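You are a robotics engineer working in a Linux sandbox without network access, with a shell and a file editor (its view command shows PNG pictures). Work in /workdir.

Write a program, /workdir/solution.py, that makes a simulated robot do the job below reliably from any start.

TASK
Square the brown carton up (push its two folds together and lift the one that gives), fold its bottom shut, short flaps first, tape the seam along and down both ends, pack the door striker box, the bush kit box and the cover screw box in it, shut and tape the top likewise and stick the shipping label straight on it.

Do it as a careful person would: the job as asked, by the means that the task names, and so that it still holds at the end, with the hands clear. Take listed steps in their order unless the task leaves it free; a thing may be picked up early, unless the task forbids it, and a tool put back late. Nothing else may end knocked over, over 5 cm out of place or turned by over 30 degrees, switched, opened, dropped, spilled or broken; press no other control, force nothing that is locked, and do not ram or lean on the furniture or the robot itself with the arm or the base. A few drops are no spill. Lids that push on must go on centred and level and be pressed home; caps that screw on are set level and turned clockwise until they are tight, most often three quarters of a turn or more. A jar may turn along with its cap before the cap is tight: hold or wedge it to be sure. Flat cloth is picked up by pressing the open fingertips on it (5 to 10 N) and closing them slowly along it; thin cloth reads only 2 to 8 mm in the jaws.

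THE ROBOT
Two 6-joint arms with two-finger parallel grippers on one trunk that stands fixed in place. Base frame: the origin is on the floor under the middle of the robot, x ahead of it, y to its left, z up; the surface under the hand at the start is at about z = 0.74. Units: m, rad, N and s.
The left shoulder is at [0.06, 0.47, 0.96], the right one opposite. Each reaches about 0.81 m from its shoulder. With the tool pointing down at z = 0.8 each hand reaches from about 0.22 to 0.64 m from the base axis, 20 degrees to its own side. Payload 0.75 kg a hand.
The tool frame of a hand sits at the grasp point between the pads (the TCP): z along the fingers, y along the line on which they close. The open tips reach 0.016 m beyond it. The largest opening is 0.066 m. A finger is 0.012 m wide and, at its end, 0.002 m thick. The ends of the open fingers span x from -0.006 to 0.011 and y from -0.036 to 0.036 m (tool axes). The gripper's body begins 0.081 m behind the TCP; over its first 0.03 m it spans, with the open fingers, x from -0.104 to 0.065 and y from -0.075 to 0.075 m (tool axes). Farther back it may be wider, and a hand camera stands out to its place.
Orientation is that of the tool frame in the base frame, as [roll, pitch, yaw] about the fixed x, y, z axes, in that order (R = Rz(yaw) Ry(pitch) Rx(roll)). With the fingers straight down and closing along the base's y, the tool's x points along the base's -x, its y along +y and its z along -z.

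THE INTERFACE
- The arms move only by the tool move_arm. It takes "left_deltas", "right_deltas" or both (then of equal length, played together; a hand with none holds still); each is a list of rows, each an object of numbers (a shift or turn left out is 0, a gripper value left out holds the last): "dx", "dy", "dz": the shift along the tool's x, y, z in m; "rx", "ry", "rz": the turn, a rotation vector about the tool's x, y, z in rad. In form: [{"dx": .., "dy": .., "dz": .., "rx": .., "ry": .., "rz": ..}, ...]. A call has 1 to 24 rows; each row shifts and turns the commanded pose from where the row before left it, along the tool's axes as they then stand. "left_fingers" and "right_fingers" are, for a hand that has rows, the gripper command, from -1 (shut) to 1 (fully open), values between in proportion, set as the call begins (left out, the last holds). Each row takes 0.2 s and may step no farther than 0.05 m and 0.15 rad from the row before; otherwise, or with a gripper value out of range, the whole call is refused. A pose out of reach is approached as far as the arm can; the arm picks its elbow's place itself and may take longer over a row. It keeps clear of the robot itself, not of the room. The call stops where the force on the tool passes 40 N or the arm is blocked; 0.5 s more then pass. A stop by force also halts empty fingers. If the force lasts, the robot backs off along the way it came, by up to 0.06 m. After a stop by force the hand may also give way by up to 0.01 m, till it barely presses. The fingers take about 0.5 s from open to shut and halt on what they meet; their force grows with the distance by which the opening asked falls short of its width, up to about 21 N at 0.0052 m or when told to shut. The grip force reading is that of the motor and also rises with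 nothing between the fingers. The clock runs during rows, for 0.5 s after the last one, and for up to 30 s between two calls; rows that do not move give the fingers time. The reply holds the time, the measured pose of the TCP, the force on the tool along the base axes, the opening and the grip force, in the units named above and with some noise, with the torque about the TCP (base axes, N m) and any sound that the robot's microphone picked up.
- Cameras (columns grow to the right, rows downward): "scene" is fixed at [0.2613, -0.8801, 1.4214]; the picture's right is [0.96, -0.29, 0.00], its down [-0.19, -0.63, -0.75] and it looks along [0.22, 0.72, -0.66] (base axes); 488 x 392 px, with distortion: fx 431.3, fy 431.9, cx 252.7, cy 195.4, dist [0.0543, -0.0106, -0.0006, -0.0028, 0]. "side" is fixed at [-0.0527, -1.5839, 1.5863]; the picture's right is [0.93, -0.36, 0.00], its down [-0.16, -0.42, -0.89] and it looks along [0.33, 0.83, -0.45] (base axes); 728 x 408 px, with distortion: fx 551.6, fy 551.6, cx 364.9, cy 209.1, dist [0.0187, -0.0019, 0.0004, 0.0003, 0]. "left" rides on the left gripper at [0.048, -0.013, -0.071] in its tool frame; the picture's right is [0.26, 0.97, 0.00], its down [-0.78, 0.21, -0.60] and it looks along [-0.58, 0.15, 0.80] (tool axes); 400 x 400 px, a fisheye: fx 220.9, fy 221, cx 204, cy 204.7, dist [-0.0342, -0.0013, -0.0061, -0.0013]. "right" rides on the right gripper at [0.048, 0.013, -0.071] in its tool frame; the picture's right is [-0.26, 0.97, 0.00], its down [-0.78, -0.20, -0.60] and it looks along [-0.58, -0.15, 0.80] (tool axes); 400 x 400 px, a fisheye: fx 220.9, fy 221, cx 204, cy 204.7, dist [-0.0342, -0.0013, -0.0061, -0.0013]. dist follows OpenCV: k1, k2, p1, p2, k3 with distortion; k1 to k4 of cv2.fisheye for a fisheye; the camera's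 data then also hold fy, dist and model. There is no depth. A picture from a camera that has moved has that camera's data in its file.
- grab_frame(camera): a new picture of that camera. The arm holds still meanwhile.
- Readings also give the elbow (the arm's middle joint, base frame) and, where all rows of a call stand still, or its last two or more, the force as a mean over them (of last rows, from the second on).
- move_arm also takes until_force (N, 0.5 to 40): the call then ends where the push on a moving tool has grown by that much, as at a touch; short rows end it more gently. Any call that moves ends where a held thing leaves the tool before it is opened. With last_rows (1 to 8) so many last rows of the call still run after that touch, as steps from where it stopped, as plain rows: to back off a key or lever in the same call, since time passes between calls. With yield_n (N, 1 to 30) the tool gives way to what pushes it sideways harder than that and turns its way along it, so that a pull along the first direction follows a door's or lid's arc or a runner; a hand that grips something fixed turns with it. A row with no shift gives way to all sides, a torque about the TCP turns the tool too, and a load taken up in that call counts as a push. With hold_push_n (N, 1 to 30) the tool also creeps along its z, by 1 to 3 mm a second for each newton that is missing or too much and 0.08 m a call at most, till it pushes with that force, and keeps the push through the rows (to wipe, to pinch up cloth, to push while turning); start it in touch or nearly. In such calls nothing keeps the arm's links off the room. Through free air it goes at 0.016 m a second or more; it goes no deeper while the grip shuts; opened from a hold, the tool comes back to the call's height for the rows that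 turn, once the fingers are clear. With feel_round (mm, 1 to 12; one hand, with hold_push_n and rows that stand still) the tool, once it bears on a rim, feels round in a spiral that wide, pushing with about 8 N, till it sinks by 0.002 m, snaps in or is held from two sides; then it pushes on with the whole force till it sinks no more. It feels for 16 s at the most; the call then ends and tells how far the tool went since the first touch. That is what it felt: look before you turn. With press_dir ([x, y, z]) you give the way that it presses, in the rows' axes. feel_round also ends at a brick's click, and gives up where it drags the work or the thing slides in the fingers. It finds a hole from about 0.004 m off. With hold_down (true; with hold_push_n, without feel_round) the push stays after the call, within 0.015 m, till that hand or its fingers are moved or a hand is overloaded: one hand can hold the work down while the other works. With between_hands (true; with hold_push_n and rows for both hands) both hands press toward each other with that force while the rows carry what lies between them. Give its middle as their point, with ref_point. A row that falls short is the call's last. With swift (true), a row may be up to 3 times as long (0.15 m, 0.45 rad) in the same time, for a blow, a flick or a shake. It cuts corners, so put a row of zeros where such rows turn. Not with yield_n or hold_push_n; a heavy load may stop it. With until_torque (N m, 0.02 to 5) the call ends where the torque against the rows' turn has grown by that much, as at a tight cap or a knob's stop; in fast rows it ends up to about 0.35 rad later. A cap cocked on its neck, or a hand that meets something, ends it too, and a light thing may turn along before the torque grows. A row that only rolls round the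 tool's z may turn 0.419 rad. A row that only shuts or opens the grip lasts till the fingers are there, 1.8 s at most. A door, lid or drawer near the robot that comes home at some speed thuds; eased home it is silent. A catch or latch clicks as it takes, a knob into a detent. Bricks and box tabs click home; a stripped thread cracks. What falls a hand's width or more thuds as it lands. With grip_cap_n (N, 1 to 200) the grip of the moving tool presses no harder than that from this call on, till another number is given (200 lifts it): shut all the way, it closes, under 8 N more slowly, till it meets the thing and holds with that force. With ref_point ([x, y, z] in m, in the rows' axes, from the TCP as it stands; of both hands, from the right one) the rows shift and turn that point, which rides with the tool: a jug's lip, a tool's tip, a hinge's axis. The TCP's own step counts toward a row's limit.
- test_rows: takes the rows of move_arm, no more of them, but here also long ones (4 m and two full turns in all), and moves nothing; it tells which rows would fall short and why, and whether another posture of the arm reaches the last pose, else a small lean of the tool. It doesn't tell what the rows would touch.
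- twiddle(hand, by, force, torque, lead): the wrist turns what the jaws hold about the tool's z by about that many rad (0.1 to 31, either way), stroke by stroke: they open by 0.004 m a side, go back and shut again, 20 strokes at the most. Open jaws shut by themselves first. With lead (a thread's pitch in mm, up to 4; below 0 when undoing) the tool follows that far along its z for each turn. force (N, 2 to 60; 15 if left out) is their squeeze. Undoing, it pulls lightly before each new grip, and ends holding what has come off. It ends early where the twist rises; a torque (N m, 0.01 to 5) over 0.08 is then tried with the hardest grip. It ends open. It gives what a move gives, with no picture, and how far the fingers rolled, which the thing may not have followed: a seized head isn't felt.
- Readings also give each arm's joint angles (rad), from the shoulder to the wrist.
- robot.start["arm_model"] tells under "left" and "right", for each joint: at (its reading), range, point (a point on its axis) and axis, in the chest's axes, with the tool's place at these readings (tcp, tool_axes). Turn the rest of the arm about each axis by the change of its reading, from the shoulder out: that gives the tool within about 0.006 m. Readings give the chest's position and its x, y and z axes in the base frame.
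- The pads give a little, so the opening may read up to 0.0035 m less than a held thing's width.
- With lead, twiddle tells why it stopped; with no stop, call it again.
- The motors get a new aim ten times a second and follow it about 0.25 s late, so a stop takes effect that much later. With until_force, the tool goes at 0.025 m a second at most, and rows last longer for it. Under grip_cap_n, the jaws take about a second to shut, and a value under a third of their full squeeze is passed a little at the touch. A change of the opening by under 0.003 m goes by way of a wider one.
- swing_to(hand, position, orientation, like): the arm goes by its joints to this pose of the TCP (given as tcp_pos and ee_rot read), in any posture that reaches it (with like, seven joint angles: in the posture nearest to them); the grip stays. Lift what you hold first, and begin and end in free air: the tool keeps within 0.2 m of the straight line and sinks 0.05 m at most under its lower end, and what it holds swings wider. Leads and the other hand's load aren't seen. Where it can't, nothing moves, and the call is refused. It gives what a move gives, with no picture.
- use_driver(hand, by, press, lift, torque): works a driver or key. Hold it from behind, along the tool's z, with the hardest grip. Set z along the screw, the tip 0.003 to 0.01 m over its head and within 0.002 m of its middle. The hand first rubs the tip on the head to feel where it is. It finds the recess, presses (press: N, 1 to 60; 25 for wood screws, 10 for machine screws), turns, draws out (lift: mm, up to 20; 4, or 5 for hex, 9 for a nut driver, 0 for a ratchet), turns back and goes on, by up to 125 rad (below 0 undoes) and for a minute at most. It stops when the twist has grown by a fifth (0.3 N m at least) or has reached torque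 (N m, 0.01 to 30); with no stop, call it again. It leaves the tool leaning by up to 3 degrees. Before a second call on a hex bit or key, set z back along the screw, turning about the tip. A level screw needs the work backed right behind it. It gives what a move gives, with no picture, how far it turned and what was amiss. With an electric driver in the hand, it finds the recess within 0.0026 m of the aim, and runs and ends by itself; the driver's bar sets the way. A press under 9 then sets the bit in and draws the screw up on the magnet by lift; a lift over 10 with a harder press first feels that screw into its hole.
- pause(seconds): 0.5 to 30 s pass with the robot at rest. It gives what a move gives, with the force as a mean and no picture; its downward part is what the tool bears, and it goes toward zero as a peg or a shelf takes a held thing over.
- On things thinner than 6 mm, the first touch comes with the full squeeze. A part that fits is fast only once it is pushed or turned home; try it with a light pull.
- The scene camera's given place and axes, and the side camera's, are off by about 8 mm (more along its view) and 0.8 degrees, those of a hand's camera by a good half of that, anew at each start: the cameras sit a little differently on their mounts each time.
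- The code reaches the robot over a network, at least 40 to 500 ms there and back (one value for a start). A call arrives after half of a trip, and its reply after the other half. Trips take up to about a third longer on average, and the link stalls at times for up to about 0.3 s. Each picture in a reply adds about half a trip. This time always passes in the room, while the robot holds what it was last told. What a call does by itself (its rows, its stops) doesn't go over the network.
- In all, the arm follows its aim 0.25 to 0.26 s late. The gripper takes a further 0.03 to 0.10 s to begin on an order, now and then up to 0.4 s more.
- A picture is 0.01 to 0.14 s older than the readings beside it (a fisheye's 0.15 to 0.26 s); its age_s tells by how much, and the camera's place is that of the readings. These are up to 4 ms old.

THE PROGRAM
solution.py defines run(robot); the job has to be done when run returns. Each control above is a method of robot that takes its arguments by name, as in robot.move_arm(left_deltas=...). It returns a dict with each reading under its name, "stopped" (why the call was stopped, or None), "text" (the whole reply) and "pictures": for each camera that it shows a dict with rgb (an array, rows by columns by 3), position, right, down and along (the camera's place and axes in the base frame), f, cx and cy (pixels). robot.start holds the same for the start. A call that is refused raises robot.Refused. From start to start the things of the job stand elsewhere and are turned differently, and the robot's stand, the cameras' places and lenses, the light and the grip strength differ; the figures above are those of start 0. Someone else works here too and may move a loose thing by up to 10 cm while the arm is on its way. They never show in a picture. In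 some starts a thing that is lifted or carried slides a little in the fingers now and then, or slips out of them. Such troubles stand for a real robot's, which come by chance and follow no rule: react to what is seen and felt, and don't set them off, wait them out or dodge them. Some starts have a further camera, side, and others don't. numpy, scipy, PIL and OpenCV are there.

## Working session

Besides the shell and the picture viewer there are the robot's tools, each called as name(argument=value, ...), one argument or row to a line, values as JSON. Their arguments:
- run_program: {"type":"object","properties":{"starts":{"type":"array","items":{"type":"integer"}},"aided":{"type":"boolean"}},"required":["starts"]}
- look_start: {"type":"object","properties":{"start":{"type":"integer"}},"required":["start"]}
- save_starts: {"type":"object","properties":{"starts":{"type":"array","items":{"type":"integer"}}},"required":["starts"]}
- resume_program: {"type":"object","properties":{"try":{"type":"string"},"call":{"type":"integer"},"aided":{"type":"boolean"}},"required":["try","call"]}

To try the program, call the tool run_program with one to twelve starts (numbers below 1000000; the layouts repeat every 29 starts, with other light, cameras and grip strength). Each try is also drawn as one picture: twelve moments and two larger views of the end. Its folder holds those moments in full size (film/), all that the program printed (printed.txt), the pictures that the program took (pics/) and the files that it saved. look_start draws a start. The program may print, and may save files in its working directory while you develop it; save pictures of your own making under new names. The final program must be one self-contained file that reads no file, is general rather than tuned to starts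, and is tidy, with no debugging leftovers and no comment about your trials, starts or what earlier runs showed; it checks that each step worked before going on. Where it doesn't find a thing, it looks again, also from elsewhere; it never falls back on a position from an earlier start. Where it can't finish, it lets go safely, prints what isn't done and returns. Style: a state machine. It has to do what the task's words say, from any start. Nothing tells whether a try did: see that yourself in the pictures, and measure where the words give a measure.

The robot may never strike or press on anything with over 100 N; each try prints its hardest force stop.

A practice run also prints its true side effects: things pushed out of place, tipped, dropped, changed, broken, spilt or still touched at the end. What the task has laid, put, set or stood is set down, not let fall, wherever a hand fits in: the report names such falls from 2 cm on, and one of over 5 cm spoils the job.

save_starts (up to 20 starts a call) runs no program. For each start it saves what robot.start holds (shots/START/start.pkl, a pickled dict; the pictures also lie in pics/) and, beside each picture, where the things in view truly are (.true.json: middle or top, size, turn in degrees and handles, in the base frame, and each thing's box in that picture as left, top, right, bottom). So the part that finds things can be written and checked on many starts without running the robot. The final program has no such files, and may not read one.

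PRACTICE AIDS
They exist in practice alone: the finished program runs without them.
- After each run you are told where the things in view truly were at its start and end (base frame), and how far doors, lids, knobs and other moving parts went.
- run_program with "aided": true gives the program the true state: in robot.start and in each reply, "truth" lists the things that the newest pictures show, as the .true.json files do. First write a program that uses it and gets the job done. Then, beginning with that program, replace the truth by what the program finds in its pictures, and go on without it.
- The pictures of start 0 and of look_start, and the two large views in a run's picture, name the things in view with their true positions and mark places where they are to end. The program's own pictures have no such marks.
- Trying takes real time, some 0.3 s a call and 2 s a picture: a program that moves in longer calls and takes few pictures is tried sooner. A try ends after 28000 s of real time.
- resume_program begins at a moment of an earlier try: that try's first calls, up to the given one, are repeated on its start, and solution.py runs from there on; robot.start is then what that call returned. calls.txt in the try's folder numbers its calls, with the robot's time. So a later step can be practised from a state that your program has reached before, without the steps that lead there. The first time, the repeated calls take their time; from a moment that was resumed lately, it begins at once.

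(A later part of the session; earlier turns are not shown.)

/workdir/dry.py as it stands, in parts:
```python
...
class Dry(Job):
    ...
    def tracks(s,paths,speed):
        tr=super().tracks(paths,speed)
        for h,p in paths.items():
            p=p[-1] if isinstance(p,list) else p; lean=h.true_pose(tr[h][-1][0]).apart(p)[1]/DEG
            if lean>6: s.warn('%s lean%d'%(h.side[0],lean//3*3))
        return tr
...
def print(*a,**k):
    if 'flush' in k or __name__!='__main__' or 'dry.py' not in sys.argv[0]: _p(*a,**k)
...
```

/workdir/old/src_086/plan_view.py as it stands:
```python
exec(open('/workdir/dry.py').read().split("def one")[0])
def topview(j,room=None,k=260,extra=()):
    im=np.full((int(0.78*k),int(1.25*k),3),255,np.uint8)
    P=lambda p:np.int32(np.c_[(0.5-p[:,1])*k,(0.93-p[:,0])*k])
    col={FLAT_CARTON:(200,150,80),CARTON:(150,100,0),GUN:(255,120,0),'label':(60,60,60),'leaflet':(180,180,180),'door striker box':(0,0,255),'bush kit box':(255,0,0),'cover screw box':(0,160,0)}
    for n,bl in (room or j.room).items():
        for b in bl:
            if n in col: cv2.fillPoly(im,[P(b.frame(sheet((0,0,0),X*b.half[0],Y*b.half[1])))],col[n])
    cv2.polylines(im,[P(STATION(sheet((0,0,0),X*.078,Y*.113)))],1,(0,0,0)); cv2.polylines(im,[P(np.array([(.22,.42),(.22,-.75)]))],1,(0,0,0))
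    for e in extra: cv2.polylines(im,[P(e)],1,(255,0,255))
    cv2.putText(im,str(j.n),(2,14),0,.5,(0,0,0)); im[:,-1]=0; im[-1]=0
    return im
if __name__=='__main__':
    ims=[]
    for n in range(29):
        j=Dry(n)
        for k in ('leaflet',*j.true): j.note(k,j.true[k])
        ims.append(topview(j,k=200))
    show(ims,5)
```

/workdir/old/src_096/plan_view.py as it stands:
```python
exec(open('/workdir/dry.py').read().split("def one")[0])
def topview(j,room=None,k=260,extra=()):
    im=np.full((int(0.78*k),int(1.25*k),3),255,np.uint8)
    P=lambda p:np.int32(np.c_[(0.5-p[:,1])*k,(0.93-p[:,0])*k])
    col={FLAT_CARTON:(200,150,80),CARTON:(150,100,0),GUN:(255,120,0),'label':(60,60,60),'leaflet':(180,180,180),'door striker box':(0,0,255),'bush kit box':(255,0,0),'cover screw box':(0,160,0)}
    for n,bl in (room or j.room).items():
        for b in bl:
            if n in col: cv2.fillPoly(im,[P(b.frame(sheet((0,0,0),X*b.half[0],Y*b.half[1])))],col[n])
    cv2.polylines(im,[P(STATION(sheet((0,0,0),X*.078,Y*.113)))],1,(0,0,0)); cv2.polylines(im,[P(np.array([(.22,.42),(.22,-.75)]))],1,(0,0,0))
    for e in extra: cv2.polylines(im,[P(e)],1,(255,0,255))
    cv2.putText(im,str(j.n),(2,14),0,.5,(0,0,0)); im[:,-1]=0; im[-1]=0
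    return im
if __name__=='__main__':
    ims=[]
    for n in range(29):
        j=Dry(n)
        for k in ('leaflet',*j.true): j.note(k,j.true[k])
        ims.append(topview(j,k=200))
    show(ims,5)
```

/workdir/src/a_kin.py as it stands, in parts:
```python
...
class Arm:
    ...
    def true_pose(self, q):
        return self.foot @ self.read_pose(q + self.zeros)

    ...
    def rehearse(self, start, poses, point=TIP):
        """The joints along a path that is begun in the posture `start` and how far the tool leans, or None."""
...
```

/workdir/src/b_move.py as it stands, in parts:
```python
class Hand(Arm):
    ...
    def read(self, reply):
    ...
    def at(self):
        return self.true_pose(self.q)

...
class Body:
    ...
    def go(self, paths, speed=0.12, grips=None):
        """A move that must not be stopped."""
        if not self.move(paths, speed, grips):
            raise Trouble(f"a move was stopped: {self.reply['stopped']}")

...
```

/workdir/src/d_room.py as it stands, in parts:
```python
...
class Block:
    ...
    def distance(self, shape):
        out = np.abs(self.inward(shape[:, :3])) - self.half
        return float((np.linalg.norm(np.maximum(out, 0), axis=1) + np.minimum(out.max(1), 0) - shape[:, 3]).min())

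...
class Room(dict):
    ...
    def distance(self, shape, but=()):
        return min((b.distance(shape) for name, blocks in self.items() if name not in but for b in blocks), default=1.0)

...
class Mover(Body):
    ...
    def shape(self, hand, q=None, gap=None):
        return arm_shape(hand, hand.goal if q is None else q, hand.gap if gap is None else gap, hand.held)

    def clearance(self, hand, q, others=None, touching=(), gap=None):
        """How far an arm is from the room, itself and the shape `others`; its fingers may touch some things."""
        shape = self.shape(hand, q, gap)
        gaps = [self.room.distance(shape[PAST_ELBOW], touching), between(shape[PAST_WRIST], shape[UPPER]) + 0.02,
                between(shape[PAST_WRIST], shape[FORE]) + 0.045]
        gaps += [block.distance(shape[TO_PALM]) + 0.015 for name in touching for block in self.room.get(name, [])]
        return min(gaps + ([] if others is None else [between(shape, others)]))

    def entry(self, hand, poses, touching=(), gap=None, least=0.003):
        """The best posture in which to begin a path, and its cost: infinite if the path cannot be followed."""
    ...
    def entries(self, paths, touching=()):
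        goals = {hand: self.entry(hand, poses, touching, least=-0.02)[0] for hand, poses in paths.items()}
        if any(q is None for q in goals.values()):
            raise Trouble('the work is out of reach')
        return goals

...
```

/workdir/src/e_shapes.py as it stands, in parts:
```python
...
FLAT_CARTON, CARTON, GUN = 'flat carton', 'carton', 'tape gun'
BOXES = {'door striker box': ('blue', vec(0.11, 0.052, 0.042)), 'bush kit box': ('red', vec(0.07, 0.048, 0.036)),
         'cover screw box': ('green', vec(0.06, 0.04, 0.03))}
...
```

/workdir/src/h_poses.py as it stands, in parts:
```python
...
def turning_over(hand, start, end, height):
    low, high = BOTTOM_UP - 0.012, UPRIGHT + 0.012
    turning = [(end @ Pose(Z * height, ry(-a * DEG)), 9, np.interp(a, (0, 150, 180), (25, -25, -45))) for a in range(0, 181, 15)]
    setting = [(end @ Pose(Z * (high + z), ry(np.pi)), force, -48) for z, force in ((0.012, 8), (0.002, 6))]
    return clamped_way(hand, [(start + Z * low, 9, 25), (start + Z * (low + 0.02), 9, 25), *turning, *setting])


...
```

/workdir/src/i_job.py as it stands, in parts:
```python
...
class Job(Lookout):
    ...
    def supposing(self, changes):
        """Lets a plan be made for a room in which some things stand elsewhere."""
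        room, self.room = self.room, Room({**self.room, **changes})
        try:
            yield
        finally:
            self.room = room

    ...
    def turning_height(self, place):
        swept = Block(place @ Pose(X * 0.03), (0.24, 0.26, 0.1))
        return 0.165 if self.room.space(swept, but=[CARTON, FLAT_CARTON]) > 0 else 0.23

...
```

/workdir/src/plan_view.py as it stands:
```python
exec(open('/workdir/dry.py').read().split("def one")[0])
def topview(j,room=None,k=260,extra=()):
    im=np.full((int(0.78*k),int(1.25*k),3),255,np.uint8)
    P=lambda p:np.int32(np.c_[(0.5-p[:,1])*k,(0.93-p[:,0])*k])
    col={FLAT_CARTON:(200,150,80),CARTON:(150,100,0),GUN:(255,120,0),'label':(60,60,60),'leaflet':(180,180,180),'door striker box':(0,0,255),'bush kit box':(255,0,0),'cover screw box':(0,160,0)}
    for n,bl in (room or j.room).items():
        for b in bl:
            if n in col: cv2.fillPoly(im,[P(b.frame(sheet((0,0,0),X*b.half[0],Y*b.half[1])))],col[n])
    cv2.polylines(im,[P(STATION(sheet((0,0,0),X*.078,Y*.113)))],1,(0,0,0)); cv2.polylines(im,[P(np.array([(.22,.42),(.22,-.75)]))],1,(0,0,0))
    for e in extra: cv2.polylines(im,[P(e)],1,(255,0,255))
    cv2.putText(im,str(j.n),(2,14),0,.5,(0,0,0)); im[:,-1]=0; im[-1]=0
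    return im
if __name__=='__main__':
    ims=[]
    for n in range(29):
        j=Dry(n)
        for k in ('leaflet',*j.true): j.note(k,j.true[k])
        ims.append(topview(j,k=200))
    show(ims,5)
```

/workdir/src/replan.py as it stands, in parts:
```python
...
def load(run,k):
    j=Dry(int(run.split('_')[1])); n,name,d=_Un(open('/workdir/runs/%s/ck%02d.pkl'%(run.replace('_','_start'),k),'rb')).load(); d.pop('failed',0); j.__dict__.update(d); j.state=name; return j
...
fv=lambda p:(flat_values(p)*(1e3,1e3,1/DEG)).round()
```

```bash
cd /workdir; grep -n -B12 -A6 "^\[19\] turn_over" runs/096_start77/out.txt | cut -c1-250; sed -n 354,372p runs/096_start77/calls.txt | cut -c1-200; grep "measure label\|measure .*box" runs/096_start77/out.txt | head -20; ./pv.py 096_77 3 1.15 349-370; cat src/wrap.py | head -80
```

```text
62-   roll    (-1,126,-16) true(0,124,-23) rot(1,0,-1) F(4,10,-6) g21.8  rip
63-   roll    (0,123,-55) true(0,124,-65) rot(2,0,-3) F(6,13,-7) g21.8  rip rip
64-[16] cut_tape #324 t517 r604
65-  #325 L603 r(275,98,1041)e(4,-1,-5)F(-1,10,-5)g22.1 l(417,-27,931)e(1,1,4)F(3,-2,17)g3.8 heard: snap
66-   roll    (2,120,-50) true(1,126,-57) rot(1,-1,-3) F(4,10,-5) g22.1  rip rip snap
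67-   roll    (-1,137,-49) true(-3,144,-56) rot(2,-1,-4) F(-4,-6,-3) g22.1  rip rip snap
68-[17] lay_gun_down #328 t521 r613
69-   in hand 0.96 [-0.1 -0.1  0.1 -0.4 -0.3 -0.3]
70-  #338 measure tape gun True (566,-557) 77 err (-6,-7)0.0
71-[18] check_tape #338 t543 r653
72-  #347 carton True (376,-84) 28.6 op92 (90,90,90,90) | T yaw-61 tilt90 bbf=90.3 fbf=90.2 ftf=1.3 in[0.376,-0.077,0.911] lbf=89.9 lw=87.8 rbf=89.9 rw=87.8
73-   contrast 56 57 56 55 56 56 57 57 56 56 56 57 56 55 55 55 34 35 36 38 40 nan nan 41 63 61 58
74:[19] turn_over #353 t562 r675
75-  #364 L402 l(313,190,872)e(5,-60,-40)F(0,0,0)g65.9 r(367,-190,872)e(-10,62,-42)F(0,0,-1)g3.8 stopped in row 24 (left hand): the force on the tool passed its limit at 40 N (the readings are from after the stop); the commanded pose is now the measu
76-turn_over: a move was stopped: stopped in row 24 (left hand): the force on the tool passed its limit at 40 N (the readings are from after the stop); the commanded pose is now the measured one
77-   at Trouble [('turn_over', 733), ('clamp_along', 402), ('go', -1132)]
78-  #370 T yaw-84 tilt90 ftf=1.2 lw=87.8 rbf=89.8 rw=87.8
79-[20] trouble #370
80-[21] recover #370 t597 r717
354 563.5 s move_arm
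355 565.2 s swing_to
356 566.0 s move_arm
357 570.0 s move_arm
358 571.6 s swing_to
359 575.4 s move_arm
360 576.6 s move_arm
361 577.6 s move_arm
362 583.1 s move_arm
363 588.4 s move_arm
364 594.2 s move_arm
365 594.3 s grab_frame
366 594.5 s grab_frame
367 595.6 s pause
368 595.7 s grab_frame
369 596.8 s pause
370 596.9 s grab_frame
371 597.8 s move_arm
372 598.5 s move_arm
  #69 measure label True (574,255) -7 err (-1,-4)-0.7
  #72 measure door striker box True (340,168) 155 err (8,-8)-0.9
  #75 measure bush kit box True (423,66) 56 err (0,-4)-0.7
  #78 measure cover screw box True (443,163) 51 err (-1,-5)-0.1
  #82 measure door striker box True (332,172) 156 err (0,-4)-0.1
  #86 measure door striker box True (333,172) 156 err (1,-4)-0.2
  #100 measure cover screw box True (447,169) 51 err (3,1)-0.1
  #115 measure bush kit box True (422,64) 56 err (-1,-6)-1.3
  #402 measure door striker box True (333,282) -86 err (0,-6)-0.2
  #406 measure door striker box True (333,282) -86 err (0,-6)-0.4
  #431 measure door striker box True (345,342) 178 err (2,-6)0.3
  #461 measure cover screw box False (440,240) -90 err (5,-46)-2.0
  #464 measure cover screw box True (434,282) 95 err (-1,-4)2.6
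  #487 measure cover screw box True (436,281) 93 err (1,-5)0.6
  #509 measure cover screw box True (340,337) 89 err (0,-6)-0.5
  #537 measure bush kit box True (559,101) -179 err (0,-4)0.8
  #559 measure bush kit box True (562,120) -170 err (-1,-4)-1.0
  #563 measure bush kit box True (562,120) -169 err (-1,-4)-0.1
  #585 measure bush kit box True (561,97) -2 err (-1,-4)0.4
  #608 measure bush kit box True (562,97) -3 err (0,-4)-1.2


# ================= development wrapper =================
import pickle, time, sys, types, traceback, os, io
np.set_printoptions(linewidth=220, suppress=True)
class _Pk(pickle.Pickler):
    def persistent_id(s,o):
        if isinstance(o,type) and globals().get(o.__name__) is o and o.__module__==Pose.__module__: return o.__name__
class _Un(pickle.Unpickler):
    def persistent_load(s,n): return globals()[n]
class Proxy:
    def __init__(s,r): s.r=r; s.start=r.start; s.Refused=r.Refused; s.n=0; s.last=None; s.T={}; s.t0=time.time(); s.t=r.start['t']
    def __getattr__(s,k):
        def f(**a):
            if time.time()-s.t0>float(CFG.get('limit',1300)) and k not in('grab_frame','pause'): raise KeyboardInterrupt('DEV real-time limit')
            s.n+=1
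            if int(CFG.get('skip',0)): CFG['skip']=int(CFG['skip'])-1; return s.start
            try: s.last=getattr(s.r,k)(**a)
            except s.Refused as e: s.n-=1; k=='swing_to' or print('   REFUSED',k,str(e)[:150]); raise
            s.t=s.last.get('t',s.t)
            for t in s.last.get('truth') or []: s.T[t['name']]=t
            return s.last
        return f
def _tr(T):
    o=[]
    for t in sorted(T or [],key=lambda t:t['name']):
        n=t['name']
        if 'now' in t:
            if abs(t['now'])>=1 and n[-9:]!='back wall': o.append(''.join(w[0] for w in n.split()[2:])+'=%g'%t['now'])
        elif n=='brown carton': o.append(f"yaw{t['yaw']:g} tilt{t['tilt']}")
        elif n=='brown carton inside': o.append('in'+str(t.get('centre') or t.get('top')).replace(' ',''))
        elif 'tape' in n and 'gun' not in n: o.append(str({k:v for k,v in t.items() if k!='box'})[:200])
    return ' '.join(o)
def _i(v,k=1): return '('+','.join('%d'%round(x*k) for x in v)+')'
HANDLE_T=vec(-0.0934,-0.0170,0.0000)
class Dev(Job):
    def __init__(s,robot):
        super().__init__(Proxy(robot)); s.log=[]; s.t0=time.time(); s.name=''; s.k=0
    def take(s,reply,moved):
        aims={h:h.aim for h in moved}; gaps={h:h.gap for h in moved}
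        super().take(reply,moved)
        extra=[l[:160] for l in reply['text'].split('\n') if l and not l.startswith(('t:','left_','right_','chest','right joints','left joints','stops so far'))]
        if moved and s.name in CFG.get('v','') and not any(f.name in('travel','settle') for f in traceback.extract_stack()) or reply['stopped'] or any('heard' in l and l.replace('rip','').strip(' ,')!='heard:' or 'short' in l for l in extra):
            line=[f.lineno-LINE0 for f in traceback.extract_stack() if f.filename==Job.run.__code__.co_filename and LINE0<f.lineno<LINE1][-1:]
            print('  #%d L%s'%(s.robot.n,line[0] if line else ''),' '.join(h.side[0]+_i(aims[h].p,1e3)+'e'+_i(h.at.p-aims[h].p,1e3)+'F'+_i(h.force)+'g%.1f'%(h.gap*1e3) for h in moved),*extra)
    def picture(s,cam):
        v=super().picture(cam); s.logpic(cam,v.pose); return v
    def logpic(s,cam,pose=None):
        r=s.robot.last; pose=pose or s.right.at@s.right.lens
        s.log.append(dict(kind='pic',cam=cam,n=s.robot.n,state=s.name,pic=r['pictures'][cam],truth=r.get('truth'),q={k:h.q for k,h in s.hands.items()},errors={k:h.errors for k,h in s.hands.items()},gap={k:h.gap for k,h in s.hands.items()},mount=(pose.p,pose.R)))
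    def snap(s,*cams):
        for c in cams or ['scene']: s.picture(c)
        print('  #%d T'%s.robot.n,_tr(s.robot.last.get('truth')))
    def true_gun(s):
        t={t['name']:t for t in s.robot.last.get('truth') or []}.get('red tape gun')
        if not t: return None
        g=s.right.at@s.gun_grip.inv; c=vec(*t['centre'])
        def miss(v): R=rot(v)@g.R; return np.r_[(c+R@HANDLE_T-t['handles'][0])/.0005,(np.arccos(np.clip(R[2,2],-1,1))/DEG-t['tilt'])/.4,wrap(np.arctan2(R[1,0],R[0,0])-t['yaw']*DEG)/DEG/.4*np.hypot(*R[:2,0]),v/.1]
        return Pose(c,rot(least_squares(miss,np.zeros(3)).x)@g.R)
    def say(s,t,pic=True):
        o=''
        if pic:
            View(s.robot.grab_frame(camera=RIGHT)['pictures'][RIGHT]); s.logpic(RIGHT); g=s.true_gun(); i=s.robot.T.get('brown carton inside')
            if g:
                top=Pose((*(i.get('centre') or i['top'])[:2],s.top.p[2]),s.top.R); e=(s.right.at@s.gun_grip.inv).inv@g
                o='true'+_i(top.inv(g(ROLLER)),1e3)+' rot'+_i(rotvec(e.R)/DEG)
        print('   %-7s'%t,_i(s.roller_at(),1e3),o,'F'+_i(s.top.R.T@s.right.force),'g%.1f'%(s.right.gap*1e3),s.heard*(t=='roll'))
    nf=0
    def trouble(s):
        s.nf+=1; print('   at',type(sys.exc_info()[1]).__name__,[(f.name,f.lineno-LINE0) for f in traceback.extract_tb(sys.exc_info()[2])][1:4]); s.snap(*s.fixed,*HANDS); s.k+=1; s.save('trouble'); print('[%d] trouble #%d'%(s.k,s.robot.n))
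    def err(s,name):
        t=s.robot.T.get({FLAT_CARTON:'brown carton',GUN:'red tape gun','label':'shipping label'}.get(name,name)); p=s.places.get(name)
        if t and p is not None: return _i(p.p[:2]-t['centre'][:2],1e3)+'%.1f'%(wrap(p.yaw-(t['yaw']+90*(name=='label'))*DEG,np.pi*(1+(name in(FLAT_CARTON,GUN))))/DEG)
    def measure(s,name,views):
        ok=super().measure(name,views); p=s.places[name]; print('  #%d measure'%s.robot.n,name,ok,_i(p.p[:2],1e3),'%.0f'%(p.yaw/DEG),'err',s.err(name)); return ok
    def measure_carton(s,views,*a,**k):
        ok=super().measure_carton(views,*a,**k); p=s.places[CARTON]
        print('  #%d carton'%s.robot.n,ok,_i(p.p[:2],1e3),'%.1f'%(p.yaw/DEG),'op%.0f'%(s.opening/DEG),_i(s.flaps/DEG),'| T',_tr(s.robot.last.get('truth'))); return ok
    def learn_arms(s):
        super().learn_arms(); print('  learnt',s.err(FLAT_CARTON),*(_i(h.errors,1e3) for h in s.both))
```

View /workdir/v/m.png

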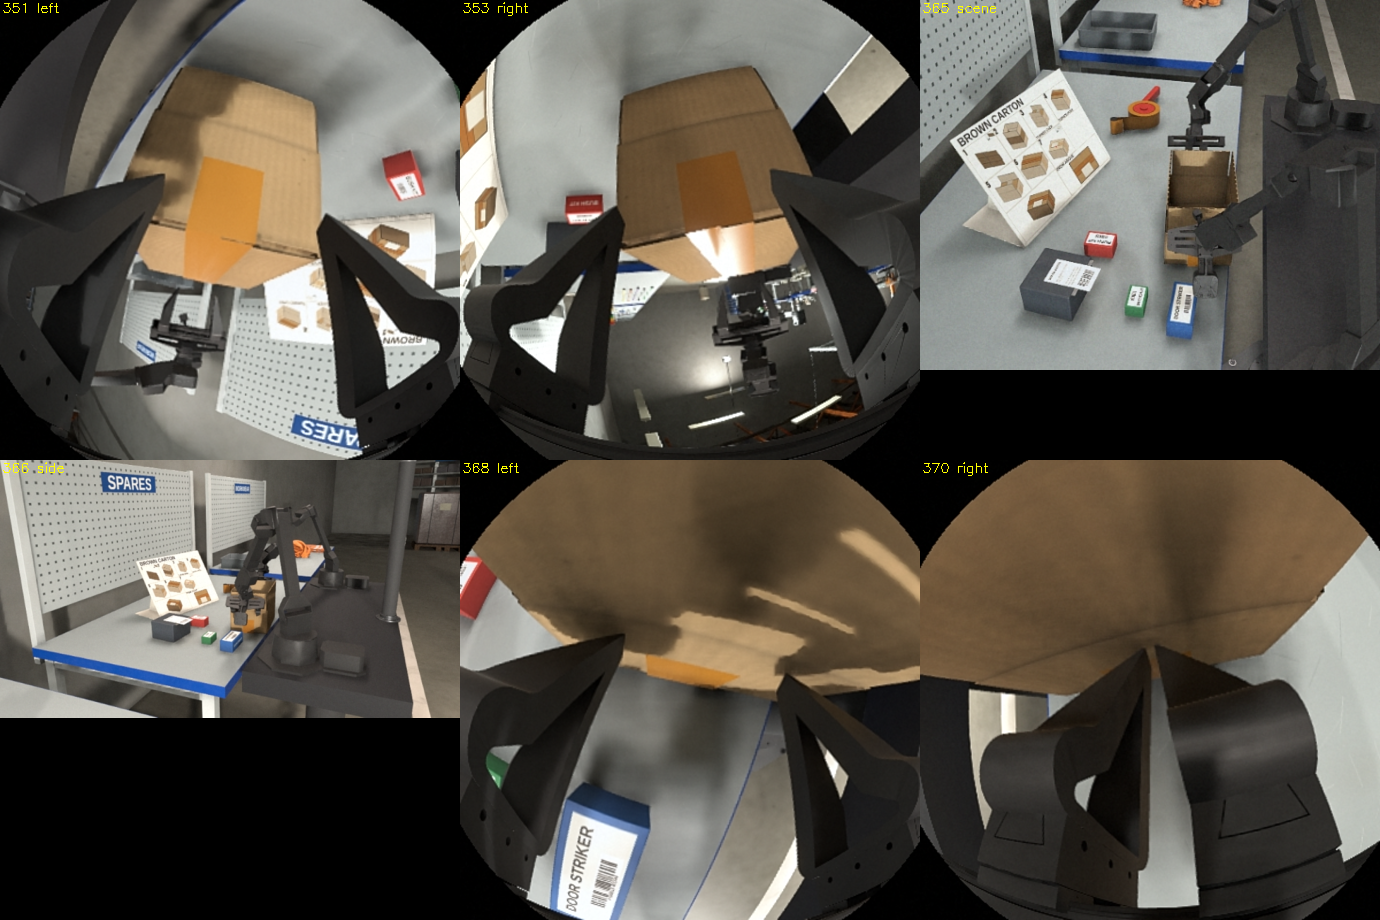

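```bash
cd /workdir; cat src/d_room.py; cat src/replan.py; sed -n 80,105p src/wrap.py; cat dry.py
```

```text
# ---------------------------------------------------------------- keeping clear

PALM = np.array([(-0.002, y, -0.084, 0.022) for y in (-0.056, -0.028, 0, 0.028, 0.056)] + [
    (-0.013, 0, -0.113, 0.03), (-0.095, 0, -0.114, 0.032), (0.05, 0, -0.079, 0.024), (0, 0, -0.15, 0.036)])
FINGER = np.array([(0.0025, 0.002, 0.008, 0.008), (0.003, 0.008, -0.015, 0.014), (0.003, 0.016, -0.045, 0.024)])


def balls(frame, shape):
    """A shape, given as rows of (x, y, z, radius), moved into a frame."""
    return np.c_[frame(shape[:, :3]), shape[:, 3]]


def rod(a, b, radius, count):
    return np.c_[np.linspace(a, b, count), np.full(count, radius)]


def arm_shape(arm, q, gap=OPEN, held=np.zeros((0, 4))):
    elbow, wrist, _, tool = arm.chain(q + arm.zeros)
    finger = FINGER + (0, gap / 2, 0, 0)
    hand = balls(tool, np.vstack([PALM, finger, finger * (1, -1, 1, 1), held]))
    return balls(arm.foot, np.vstack([rod(arm.shoulder, elbow, 0.05, 7), rod(elbow, wrist, 0.042, 8), hand]))


def between(a, b):
    """The clear distance between two shapes."""
    return float((np.linalg.norm(a[:, None, :3] - b[:, :3], axis=2) - a[:, None, 3] - b[:, 3]).min())


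class Block:
    """An upright box: its frame lies in the middle of its underside."""

    def __init__(self, frame, size):
        self.frame, self.half = frame, np.array(size) / 2
        self.inward = (frame + Z * self.half[2]).inv

    def distance(self, shape):
        out = np.abs(self.inward(shape[:, :3])) - self.half
        return float((np.linalg.norm(np.maximum(out, 0), axis=1) + np.minimum(out.max(1), 0) - shape[:, 3]).min())

    def footprint(self):
        xs, ys = np.meshgrid(*(np.linspace(-h, h, int(h / 0.01) + 2) for h in self.half[:2]))
        return balls(self.frame, np.c_[xs.ravel(), ys.ravel(), np.tile((0.015, 0), (xs.size, 1))])


class Room(dict):
    """What is in the way: lists of blocks, by name."""

    def distance(self, shape, but=()):
        return min((b.distance(shape) for name, blocks in self.items() if name not in but for b in blocks), default=1.0)

    def space(self, block, but=()):
        """How far a block that stands on the bench is from the things round it."""
        return self.distance(block.footprint(), ('bench', *but))


FURNITURE = {'bench': [Block(Pose((0.62, 0, 0)), (0.8, 3, BENCH))],
             'walls': [Block(Pose((-0.3, 0, 0)), (0.24, 3, 2)), Block(Pose((1.1, 0, 0)), (0.24, 3, 2))],
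             'stand': [Block(Pose((-0.02, 0, 0.76)), (0.43, 1.24, 0.072))]
             + [Block(Pose((0.04, y, 0.83)), (0.2, 0.16, 0.15)) for y in (-0.47, 0.47)]}
UPPER, FORE, PAST_ELBOW, PAST_WRIST, TO_PALM = slice(0, 7), slice(7, 13), slice(7, None), slice(15, None), slice(7, 24)


class Mover(Body):
    """A body that finds its way past the things in the room and past itself."""

    def __init__(self, robot):
        super().__init__(robot)
        self.room, self.margin = Room(FURNITURE), 0.04
        self.dice = np.random.default_rng(0)
        self.rest = {hand: vec(-0.5, -0.65, 2.0, 0, 1.5, 0) for hand in self.hands.values()}

    def other(self, hand):
        return self.left if hand is self.right else self.right

    def shape(self, hand, q=None, gap=None):
        return arm_shape(hand, hand.goal if q is None else q, hand.gap if gap is None else gap, hand.held)

    def clearance(self, hand, q, others=None, touching=(), gap=None):
        """How far an arm is from the room, itself and the shape `others`; its fingers may touch some things."""
        shape = self.shape(hand, q, gap)
        gaps = [self.room.distance(shape[PAST_ELBOW], touching), between(shape[PAST_WRIST], shape[UPPER]) + 0.02,
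                between(shape[PAST_WRIST], shape[FORE]) + 0.045]
        gaps += [block.distance(shape[TO_PALM]) + 0.015 for name in touching for block in self.room.get(name, [])]
        return min(gaps + ([] if others is None else [between(shape, others)]))

    def entry(self, hand, poses, touching=(), gap=None, least=0.003):
        """The best posture in which to begin a path, and its cost: infinite if the path cannot be followed."""
        best = None, np.inf
        for start in hand.solutions(poses[0]) if max(map(hand.stretch, poses)) < 1.02 else []:
            track, lean = hand.rehearse(start, poses, hand.bears_at) or (None, 0)
            if track is not None:
                room = min(self.clearance(hand, q, None, touching, gap) for q in [*track[::2], track[-1]])
                cost = 0.1 * np.abs(start - hand.goal).sum() + 0.2 * np.abs(np.diff(track, axis=0)).sum() + 30 * lean \
                    + 200 * max(0, 0.015 - room) + 3 * max(0, 0.3 - np.abs(track[:, 4]).min())
                if room > least and cost < best[1]:
                    best = start, cost
        return best

    def route(self, hand, goal, others):
        """Postures that lead to the goal through free air, or None."""
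        ends = [(q, self.clearance(hand, q, others) - 0.002) for q in (hand.goal, goal)]

        def free(q):
            need = min(self.margin, *(room + 0.02 * np.abs(q - end)[:5].max() for end, room in ends))
            return self.clearance(hand, q, others) > need

        for attempt in range(400 if ends[1][1] > -0.02 and between(self.shape(hand, goal), others) > 0.005 else 0):
            wild = min(attempt / 60, 1)
            shares = np.sort(self.dice.uniform(-0.3, 1.3, min(attempt, 1 + attempt % 2))).clip(0, 1)
            vias = [hand.goal + (goal - hand.goal) * s - np.eye(6)[1] * self.dice.uniform(0.1, 0.3 + wild)
                    + self.dice.normal(size=6) * vec(0.5, 0, 0.4, 0.5, 0.5, 0.5) * wild for s in shares]
            way = [hand.goal, *(np.clip(q, JOINT_MIN + 0.1, JOINT_MAX - 0.1) for q in vias), goal]
            if all(map(free, way[1:-1])) and all(map(free, self.dice.permutation(self.steps(hand, way, 0.5)))):
                return way
        return None

    def steps(self, hand, way, pace=1.0):
        """A way by the joints, cut into steps of a row each."""
        found = []
        for a, b in zip(way, way[1:]):
            poses = [hand.read_pose(q) for q in np.linspace(a, b, 7)]
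            need = max(max(d / 0.045, turn / 0.14) for d, turn in (p.apart(o) for p, o in zip(poses, poses[1:])))
            found += list(np.linspace(a, b, int(max(6 * need, np.abs(b - a).max() / 0.2) / pace) + 2)[1:])
        return found

    def swing(self, hand, q, splits=2):
        hand.trim = np.zeros(6)
        before = hand.goal, hand.trail
        pose = hand.command(q)
        try:
            reply = self.robot.swing_to(hand=hand.side, position=pose.p.tolist(), like=np.insert(q, 2, 0).tolist(),
                                        orientation=Rotation.from_matrix(pose.R).as_euler('xyz').tolist())
        except self.robot.Refused:
            hand.goal, hand.trail = before
            if splits:
                return self.swing(hand, (hand.goal + q) / 2, splits - 1) and self.swing(hand, q, splits - 1)
            return self.play({hand: [(step,) for step in self.steps(hand, [hand.goal, q], 0.5)]})
        hand.told = pose
        self.take(reply, [hand])
        return not reply['stopped']

    def run_way(self, hand, way):
        """Goes by rows; only the stretches on which the wrist is nearly straight are swung by the joints."""
        hand.trim, marked = np.zeros(6), [(None, way[0])]
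        for leg, ends in enumerate(zip(way, way[1:])):
            for q in self.steps(hand, ends, 0.6 if len(hand.held) else 1):
                marked.append((leg if min(abs(q[4]), abs(marked[-1][1][4])) < 0.3 else None, q))
        stretches = ((leg, [(q,) for _, q in steps]) for leg, steps in groupby(marked[1:], key=first))
        went = all(self.play({hand: track}) if leg is None else self.swing(hand, *track[-1]) for leg, track in stretches)
        if not went or np.abs(hand.q - way[-1]).max() > 0.25:
            hand.goal = hand.q.copy()
            raise Trouble(f'the {hand.side} arm was stopped on its way')

    def travel(self, goals):
        """Brings hands to postures through free air; a hand that is in the way goes to rest."""
        goals, rested = dict(goals), False
        while goals:
            for hand in list(goals):
                way = self.route(hand, goals[hand], self.shape(self.other(hand)))
                if way:
                    if np.abs(goals.pop(hand) - hand.goal).max() > 1e-3:
                        self.run_way(hand, way)
                    break
            else:
                other = self.other(hand)
                way = None if rested or other.busy else self.route(other, self.rest[other], self.shape(hand))
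                if not way:
                    raise Trouble(f'the {hand.side} arm finds no free way')
                self.run_way(other, way)
                rested = True

    def entries(self, paths, touching=()):
        goals = {hand: self.entry(hand, poses, touching, least=-0.02)[0] for hand, poses in paths.items()}
        if any(q is None for q in goals.values()):
            raise Trouble('the work is out of reach')
        return goals

    def enter(self, paths, touching=(), gaps=None):
        """Brings hands to where their paths begin, in postures from which they can follow them.
        An idle hand that is near the other's path goes to rest."""
        if gaps:
            self.grip(gaps)
        goals = self.entries(paths, touching)
        for hand, poses in paths.items():
            other, postures = self.other(hand), (hand.solve(pose, goals[hand]) for pose in poses)
            if other not in paths and not other.busy \
                    and any(q is not None and between(self.shape(hand, q), self.shape(other)) < 0.025 for q in postures):
                goals = {other: self.rest[other], **goals}
        self.travel(goals)
exec(open('/workdir/src/plan_view.py').read().split("if __name__")[0]); print=_p
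class _Un(pickle.Unpickler):
    def persistent_load(s,n): return globals()[n]
def load(run,k):
    j=Dry(int(run.split('_')[1])); n,name,d=_Un(open('/workdir/runs/%s/ck%02d.pkl'%(run.replace('_','_start'),k),'rb')).load(); d.pop('failed',0); j.__dict__.update(d); j.state=name; return j
Dev=Dry
fv=lambda p:(flat_values(p)*(1e3,1e3,1/DEG)).round()
        super().learn_arms(); print('  learnt',s.err(FLAT_CARTON),*(_i(h.errors,1e3) for h in s.both))
    def save(s,name):
        d={k:v for k,v in s.__dict__.items() if k not in('robot','log','t0','reply')}; d['failed']=s.name if name=='trouble' else s.failed and s.failed.__name__
        with open('ck%02d.pkl'%s.k,'wb') as f: _Pk(f).dump((s.robot.n,name,d))
        pickle.dump(s.log,open('log.pkl','wb'))
    def step(s,state):
        s.k+=1; s.name=state.__name__; s.save(s.name)
        print('[%d] %s #%d t%.0f r%.0f'%(s.k,s.name,s.robot.n,s.robot.t,time.time()-s.t0))
        if s.k>s.k0+1 and s.name in CFG.get('stop','').split(',') or s.nf>int(CFG.get('fails',0)): s.snap(*s.fixed); return None
        return super().step(state)
HOOK
def run(robot):
    o=sys.stdout; sys.stdout=open('out.txt','w',buffering=1); j=Dev(robot); state=None
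    try:
        if robot.start['t']>0:
            n,name,d=_Un(open('/workdir/resume.pkl','rb')).load(); j.__dict__.update(d); j.robot.n=n; j.k-=1; j.failed=getattr(j,d['failed'] or j.name); name=name.replace('trouble','recover')
            for h in j.both:
                if 'skip' not in CFG and norm(h.reading.p-robot.start[h.side+'_tcp_pos'])>0.004: raise Exception('STATE MISMATCH %s'%[_i(robot.start[h.side+'_tcp_pos']-h.reading.p,1e3) for h in j.both])
                h.read(robot.start)
            state=getattr(j,CFG.get('at',name))
        j.k0=j.k; j.nf=0; state=state or j.survey
        while state: state=j.step(state)
    except BaseException:
        print('\n'.join(l[:170] for l in traceback.format_exc(limit=-4).split('\n') if '^^' not in l)); j.snap(*j.fixed); j.k+=1; j.save('end'); print('[%d] end #%d'%(j.k,j.robot.n))
    finally:
        pickle.dump(j.log,open('log.pkl','wb')); print('END t%.0f r%.0f'%(j.robot.t,time.time()-j.t0),'left:',len(j.goals)); sys.stdout=o
# kinematic dry run of the whole job on layouts: python3 dry.py 0 1 2 ... (-v)
exec(open('/workdir/src/lab.py').read())
import traceback; V='-v' in sys.argv; sys.argv=[a for a in sys.argv if a!='-v']
class Fake:
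    class Refused(Exception): pass
GUNFIX={0:(0.484,-0.57),5:(0.484,-0.55),17:(0.484,-0.42),19:(0.484,-0.46),23:(0.484,-0.5),27:(0.484,-0.616),15:(0.43,-0.555)}
class Dry(Job):
    def __init__(s,n):
        r=Fake(); seed=n; n%=29; r.start=pickle.load(open(f'/workdir/shots/{n}/start.pkl','rb')); super().__init__(r); s.n=n; s.notes=[]; s.rows=0; s.state=''
        T=TR[n]; P=lambda t,o=0: on_bench(*t['centre'][:2],(t['yaw']+o)*DEG); v=shot(n)
        s.true={k:P(T[k]) for k in BOXES}; s.true.update({FLAT_CARTON:P(T['brown carton']),'label':P(T['shipping label'],90),'leaflet':spot_leaflet(v) or on_bench(0.78,-0.2,0)})
        s.true[GUN]=on_bench(*GUNFIX[n],10*DEG) if n in GUNFIX else spot_gun(v)
        s.seed=seed; s.rng=np.random.default_rng(seed)
        if seed>57:
            R=Room({k:[Block(p,s.sizes[k])] if k in BOXES else bulk(k,p) for k,p in s.true.items()}); k=list(BOXES)[s.rng.integers(3)]
            for _ in range(50):
                p=s.true[k]@Pose(s.rng.uniform(-.06,.06,3)*(1,1,0),rz(s.rng.uniform(-.4,.4)))
                if R.space(Block(p,s.sizes[k]),[k])>.012 and p.p[0]>.28: s.true[k]=p; break
        for h in s.both: h.set_errors(np.random.default_rng(seed+1000*(h is s.left)).normal(size=16)*ARM_SPREAD*0.8)
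    def warn(s,t):
        t=s.state[:12]+':'+t
        if t not in s.notes: s.notes.append(t)
    def tracks(s,paths,speed):
        tr=super().tracks(paths,speed)
        for h,p in paths.items():
            p=p[-1] if isinstance(p,list) else p; lean=h.true_pose(tr[h][-1][0]).apart(p)[1]/DEG
            if lean>6: s.warn('%s lean%d'%(h.side[0],lean//3*3))
        return tr
    def play(s,tracks,grips=None,**o):
        s.heard='snap' if s.state=='cut_tape' else 'rip'
        for h,g in (grips or {}).items(): h.gap=g if g>0 else s.expect
        n=len(next(iter(tracks.values()))); s.rows+=n+3
        for i in range(n):
            for h,t in tracks.items(): h.command(*t[i]); h.q=h.goal.copy()
            if i%2==0:
                for h in tracks:
                    sh=s.shape(h)[PAST_ELBOW]
                    for k in ('stand','walls','label','leaflet',GUN):
                        if not(k==GUN and 'gun' in s.state or k=='label' and 'label' in s.state) and any(b.distance(sh)<-0.002 for b in s.room.get(k,[])): s.warn(h.side[0]+' hits '+k+(str(h.at.p.round(2))+str(np.argmin([min(b.distance(x[None]) for b in s.room[k]) for x in sh])) if V else ''))
                if between(s.shape(s.left),s.shape(s.right))<-0.005: s.warn('arms'+(str([h.q.round(1) for h in s.both]) if V else ''))
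        return True
    def swing(s,h,q,splits=2): h.command(q); h.q=q.copy(); s.rows+=12; return True
    def wait(s,t): s.rows+=t*5
    def settle(s,*h): pass
    def snap(s,*h): pass
    def say(s,*h): pass
    def see_gun(s): return GUN_GRIP.inv
    def lies_inside(s,n): return True
    def take_flap(s,h): s.grip({h:.003})
    def clamp_along(s,p,e,*g):
        if 'label' in s.state: s.notes.append('shift'+str(e.p[:2].round(2)))
        super().clamp_along(p,e,*g)
    def picture(s,c): s.rows+=4; s.pics+=1; return types.SimpleNamespace()
    pics=0; expect=0
    def search(s,name,spot,first=()): s.note(name,s.true[name])
    def measure(s,name,views): s.expect=s.sizes[name][1] if name in BOXES else 0.02 if name==GUN else 0; return True
    def measure_carton(s,v,l): s.expect=0; return True
    def learn_arms(s):
        global calibrate
        calibrate=lambda v,p,r:(types.SimpleNamespace(shares=np.ones(9)),p); super().learn_arms()
    def pick(s,h,name,g):
        if s.state=='make_room':
            s.notes.append('park-'+h.side[0]+name[0])
            if sum(n[:4]=='park' for n in s.notes)>7: raise Exception('endless parking')
        return super().pick(h,name,g)
    def push(s,name,plans):
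        p=next(plans,(None,None)); s.expect=0
        if p[0]: d,a=p[1].apart(s.places[name]); s.notes.append('push-%s-%s(%d,%d)'%(name[0],''.join(h.side[0] for h in p[0]),d*1e3,a/DEG))
        if len(s.notes)>14: raise Exception('endless')
        if p[0] and s.seed>28: p=p[0],p[1]@Pose(s.rng.normal(size=3)*(.004,.004,0),rz(s.rng.normal()*(.09 if name in BOXES else .03)))
        return super().push(name,iter([p]))
    def step(s,state):
        s.state=state.__name__
        return None if s.state==os.environ.get('STOP') else state()
Fit=lambda v,c,b,g,s:types.SimpleNamespace(share=1,counts=0,values=np.array(g,float)); fit_place=lambda v,c,f,p:(types.SimpleNamespace(share=1),p); Fake.T={}; _p=print
def print(*a,**k):
    if 'flush' in k or __name__!='__main__' or 'dry.py' not in sys.argv[0]: _p(*a,**k)
tape_contrast=lambda v,t:np.ones(9); mounting=lambda v,p:None; right_way_round=lambda v,p:p
def one(n):
    t=time.time(); j=Dry(n); e='OK'
    try: j.run()
    except Exception as x: e='FAIL %s %r %s'%(j.state,x,[l.line[:70] for l in traceback.extract_tb(x.__traceback__) if 'i_job' in l.filename][-1:])
    return '%d %s %s t%d p%d cpu%d'%(n,e,', '.join(j.notes),j.rows/5,j.pics,time.time()-t)
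if __name__=='__main__':
    from multiprocessing import Pool
    for l in Pool(2).imap(one,[int(a) for a in sys.argv[1:]] or range(29)): print(l,flush=True)
```

```bash
cd /workdir; export OMP_NUM_THREADS=1 OPENBLAS_NUM_THREADS=1; python3 - <<'E'
import sys; sys.argv=['x']
exec(open('src/replan.py').read())
j=load('096_77',19); print(j.state,fv(j.packing_place),{n:fv(j.places[n]) for n in BOXES})
h=j.left; path=turning_over(h,j.places[CARTON],j.packing_place,j.turning_height(j.packing_place))
with j.supposing({CARTON:[]}):
    q,c=j.entry(h,path,least=-.02); print(c)
tr,lean=h.rehearse(q,path,h.bears_at)
for q in tr[-14:]:
    sh=j.shape(h,q); d=[j.room['door striker box'][0].distance(b[None]) for b in sh]; print(h.true_pose(q).p.round(3),np.argmin(d),round(min(d),3),sh[np.argmin(d)].round(3))
E
```

```text
turn_over [340.   0.   8.] {'door striker box': array([340., 260., -90.]), 'bush kit box': array([560., 100., 180.]), 'cover screw box': array([440., 240., -90.])}
2.917779889008503
[0.324 0.132 0.916] 21 0.091 [0.301 0.278 0.904 0.032]
[0.323 0.132 0.917] 21 0.1 [0.301 0.278 0.913 0.032]
[0.322 0.131 0.918] 21 0.11 [0.302 0.278 0.923 0.032]
[0.322 0.131 0.92 ] 21 0.12 [0.301 0.278 0.933 0.032]
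[0.322 0.131 0.898] 21 0.1 [0.301 0.277 0.913 0.032]
[0.322 0.131 0.876] 21 0.08 [0.301 0.277 0.893 0.032]
[0.322 0.131 0.854] 21 0.06 [0.301 0.277 0.873 0.032]
[0.322 0.131 0.832] 21 0.041 [0.301 0.276 0.853 0.032]
[0.322 0.131 0.822] 21 0.031 [0.301 0.276 0.843 0.032]
[0.322 0.131 0.822] 21 0.031 [0.301 0.276 0.843 0.032]
[0.318 0.156 0.822] 21 0.032 [0.298 0.301 0.843 0.032]
[0.316 0.167 0.839] 21 0.048 [0.296 0.313 0.86  0.032]
[0.315 0.179 0.856] 21 0.065 [0.294 0.324 0.877 0.032]
[0.313 0.19  0.872] 27 0.08 [0.349 0.188 0.868 0.008]
```

```bash
cd /workdir; export OMP_NUM_THREADS=1 OPENBLAS_NUM_THREADS=1; ./pv.py 096_77 2 1.8 365:230,130,440,380 366:330,80,560,340; python3 - <<'E'
import sys; sys.argv=['x']
exec(open('src/replan.py').read())
j=load('096_77',19)
h=j.left
P={h:turning_over(h,j.places[CARTON],j.packing_place,j.turning_height(j.packing_place)) for h in j.both}
with j.supposing({CARTON:[]}): g=j.entries(P)
for h in j.both: h.goal=g[h]; 
j.go({h:p[1] for h,p in P.items()})
T=j.tracks({h:p[2:] for h,p in P.items()},0.055)
print(len(T[j.left]))
for i in range(50,len(T[j.left]),2): print(i+1,T[j.left][i][0].round(2),j.left.true_pose(T[j.left][i][0]).p.round(3),T[j.left][i][1].round(), round(j.clearance(j.left,T[j.left][i][0],None,[CARTON]),3))
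k=load('096_77',20); print(k.left.q.round(2),k.left.at.p.round(3),k.right.at.p.round(3))
E
grep -n "hardest\|force stop" -r runs/096_start77/printed.txt | head; sed -n 1,140p src/a_kin.py | sed -n 85,140p
```

```text
83
51 [ 0.48  0.39  2.24 -1.39 -1.23 -1.76] [0.326 0.131 0.909] [ 1. -9.  0.] 0.051
53 [ 0.49  0.36  2.23 -1.44 -1.16 -1.82] [0.326 0.132 0.91 ] [ 1. -9.  0.] 0.059
55 [ 0.5   0.31  2.24 -1.48 -1.09 -1.88] [0.326 0.132 0.911] [ 1. -9.  0.] 0.067
57 [ 0.53  0.26  2.23 -1.54 -0.99 -1.91] [0.325 0.132 0.913] [ 1. -9.  0.] 0.073
59 [ 0.56  0.2   2.22 -1.65 -0.88 -1.88] [0.325 0.132 0.915] [ 1. -9.  0.] 0.084
61 [ 0.61  0.14  2.21 -1.77 -0.75 -1.84] [0.324 0.132 0.917] [ 1. -9.  0.] 0.094
63 [ 0.67  0.09  2.21 -1.91 -0.62 -1.75] [0.322 0.131 0.919] [ 1. -9.  0.] 0.097
65 [ 0.71  0.1   2.21 -1.97 -0.54 -1.73] [0.322 0.131 0.909] [ 1. -9.  0.] 0.098
67 [ 0.71  0.15  2.23 -1.87 -0.52 -1.84] [0.322 0.131 0.887] [ 1. -9.  0.] 0.09
69 [ 0.72  0.21  2.24 -1.77 -0.49 -1.96] [0.322 0.131 0.865] [ 1. -8.  0.] 0.07
71 [ 0.72  0.27  2.24 -1.66 -0.48 -2.08] [0.322 0.131 0.843] [ 1. -8.  0.] 0.05
73 [ 0.72  0.33  2.24 -1.54 -0.47 -2.22] [0.322 0.131 0.822] [ 1. -6.  0.] 0.031
75 [ 0.7   0.32  2.27 -1.53 -0.48 -2.24] [0.32  0.139 0.822] [0. 0. 0.] 0.031
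77 [ 0.67  0.3   2.31 -1.53 -0.51 -2.29] [0.318 0.156 0.822] [0. 0. 0.] 0.032
79 [ 0.64  0.22  2.34 -1.63 -0.52 -2.19] [0.316 0.167 0.839] [0. 0. 0.] 0.048
81 [ 0.61  0.15  2.36 -1.75 -0.54 -2.09] [0.315 0.179 0.856] [0. 0. 0.] 0.065
83 [ 0.58  0.08  2.38 -1.86 -0.57 -1.99] [0.313 0.19  0.872] [0. 0. 0.] 0.076
[ 0.73  0.3   2.25 -1.59 -0.48 -2.16] [0.318 0.131 0.832] [ 0.357 -0.129  0.83 ]

    def pushing(self, force=(0, 0, 0)):
        """The same pose, for a tool that is to bear on something with this force."""
        return Pose(self.p, self.R, force)

    def __matmul__(self, other):
        return Pose(self.p + self.R @ other.p, self.R @ other.R)

    def __call__(self, *points):
        return np.asarray(points[0] if len(points) == 1 else points, float) @ self.R.T + self.p

    def __add__(self, shift):
        return Pose(self.p + shift, self.R, self.push)

    def __sub__(self, shift):
        return self + -shift

    @property
    def inv(self):
        return Pose(-self.R.T @ self.p, self.R.T)

    @property
    def yaw(self):
        return float(np.arctan2(self.R[1, 0], self.R[0, 0]))

    def toward(self, other, share):
        turn = rotvec(self.R.T @ other.R)
        return Pose(self.p + (other.p - self.p) * share, self.R @ rot(turn * share),
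                    self.push + (other.push - self.push) * share)

    def apart(self, other):
        return norm(self.p - other.p), norm(rotvec(self.R.T @ other.R))

    def near(self, other, distance, degrees):
        far, turn = self.apart(other)
        return far < distance and turn < degrees * DEG


def put(point, where, R):
    """The frame with axes R that has its own `point` at `where`."""
    return Pose(np.asarray(where, float) - R @ np.asarray(point, float), R)


def on_bench(x, y, yaw):
    return Pose((x, y, BENCH), rz(yaw))


# ---------------------------------------------------------------- arms

UPPER_ARM, ELBOW_SET, FOREARM, HAND = 0.30585, 0.19596, 0.3, 0.1998
TIP, OPEN = vec(0, 0, 0.016), 0.066
JOINT_MIN = vec(-3.0, -1.77, 0.42, -3.0, -1.78, -3.0)
JOINT_MAX = vec(3.0, 1.17, 3.05, 3.0, 2.15, 3.0)
GIVE = vec(10, 2.4, 2.4, 9, 8, 9) * 1e-3            # rad that a joint yields per N m
STICTION = vec(3.7, 11, 7.5, 3, 2, 4.5) * 1e-3      # rad that a moving joint trails by
LENS = {LEFT: Pose((0.048, -0.0128, -0.0705), rot([-0.5438, -0.4187, 1.2638])),
```

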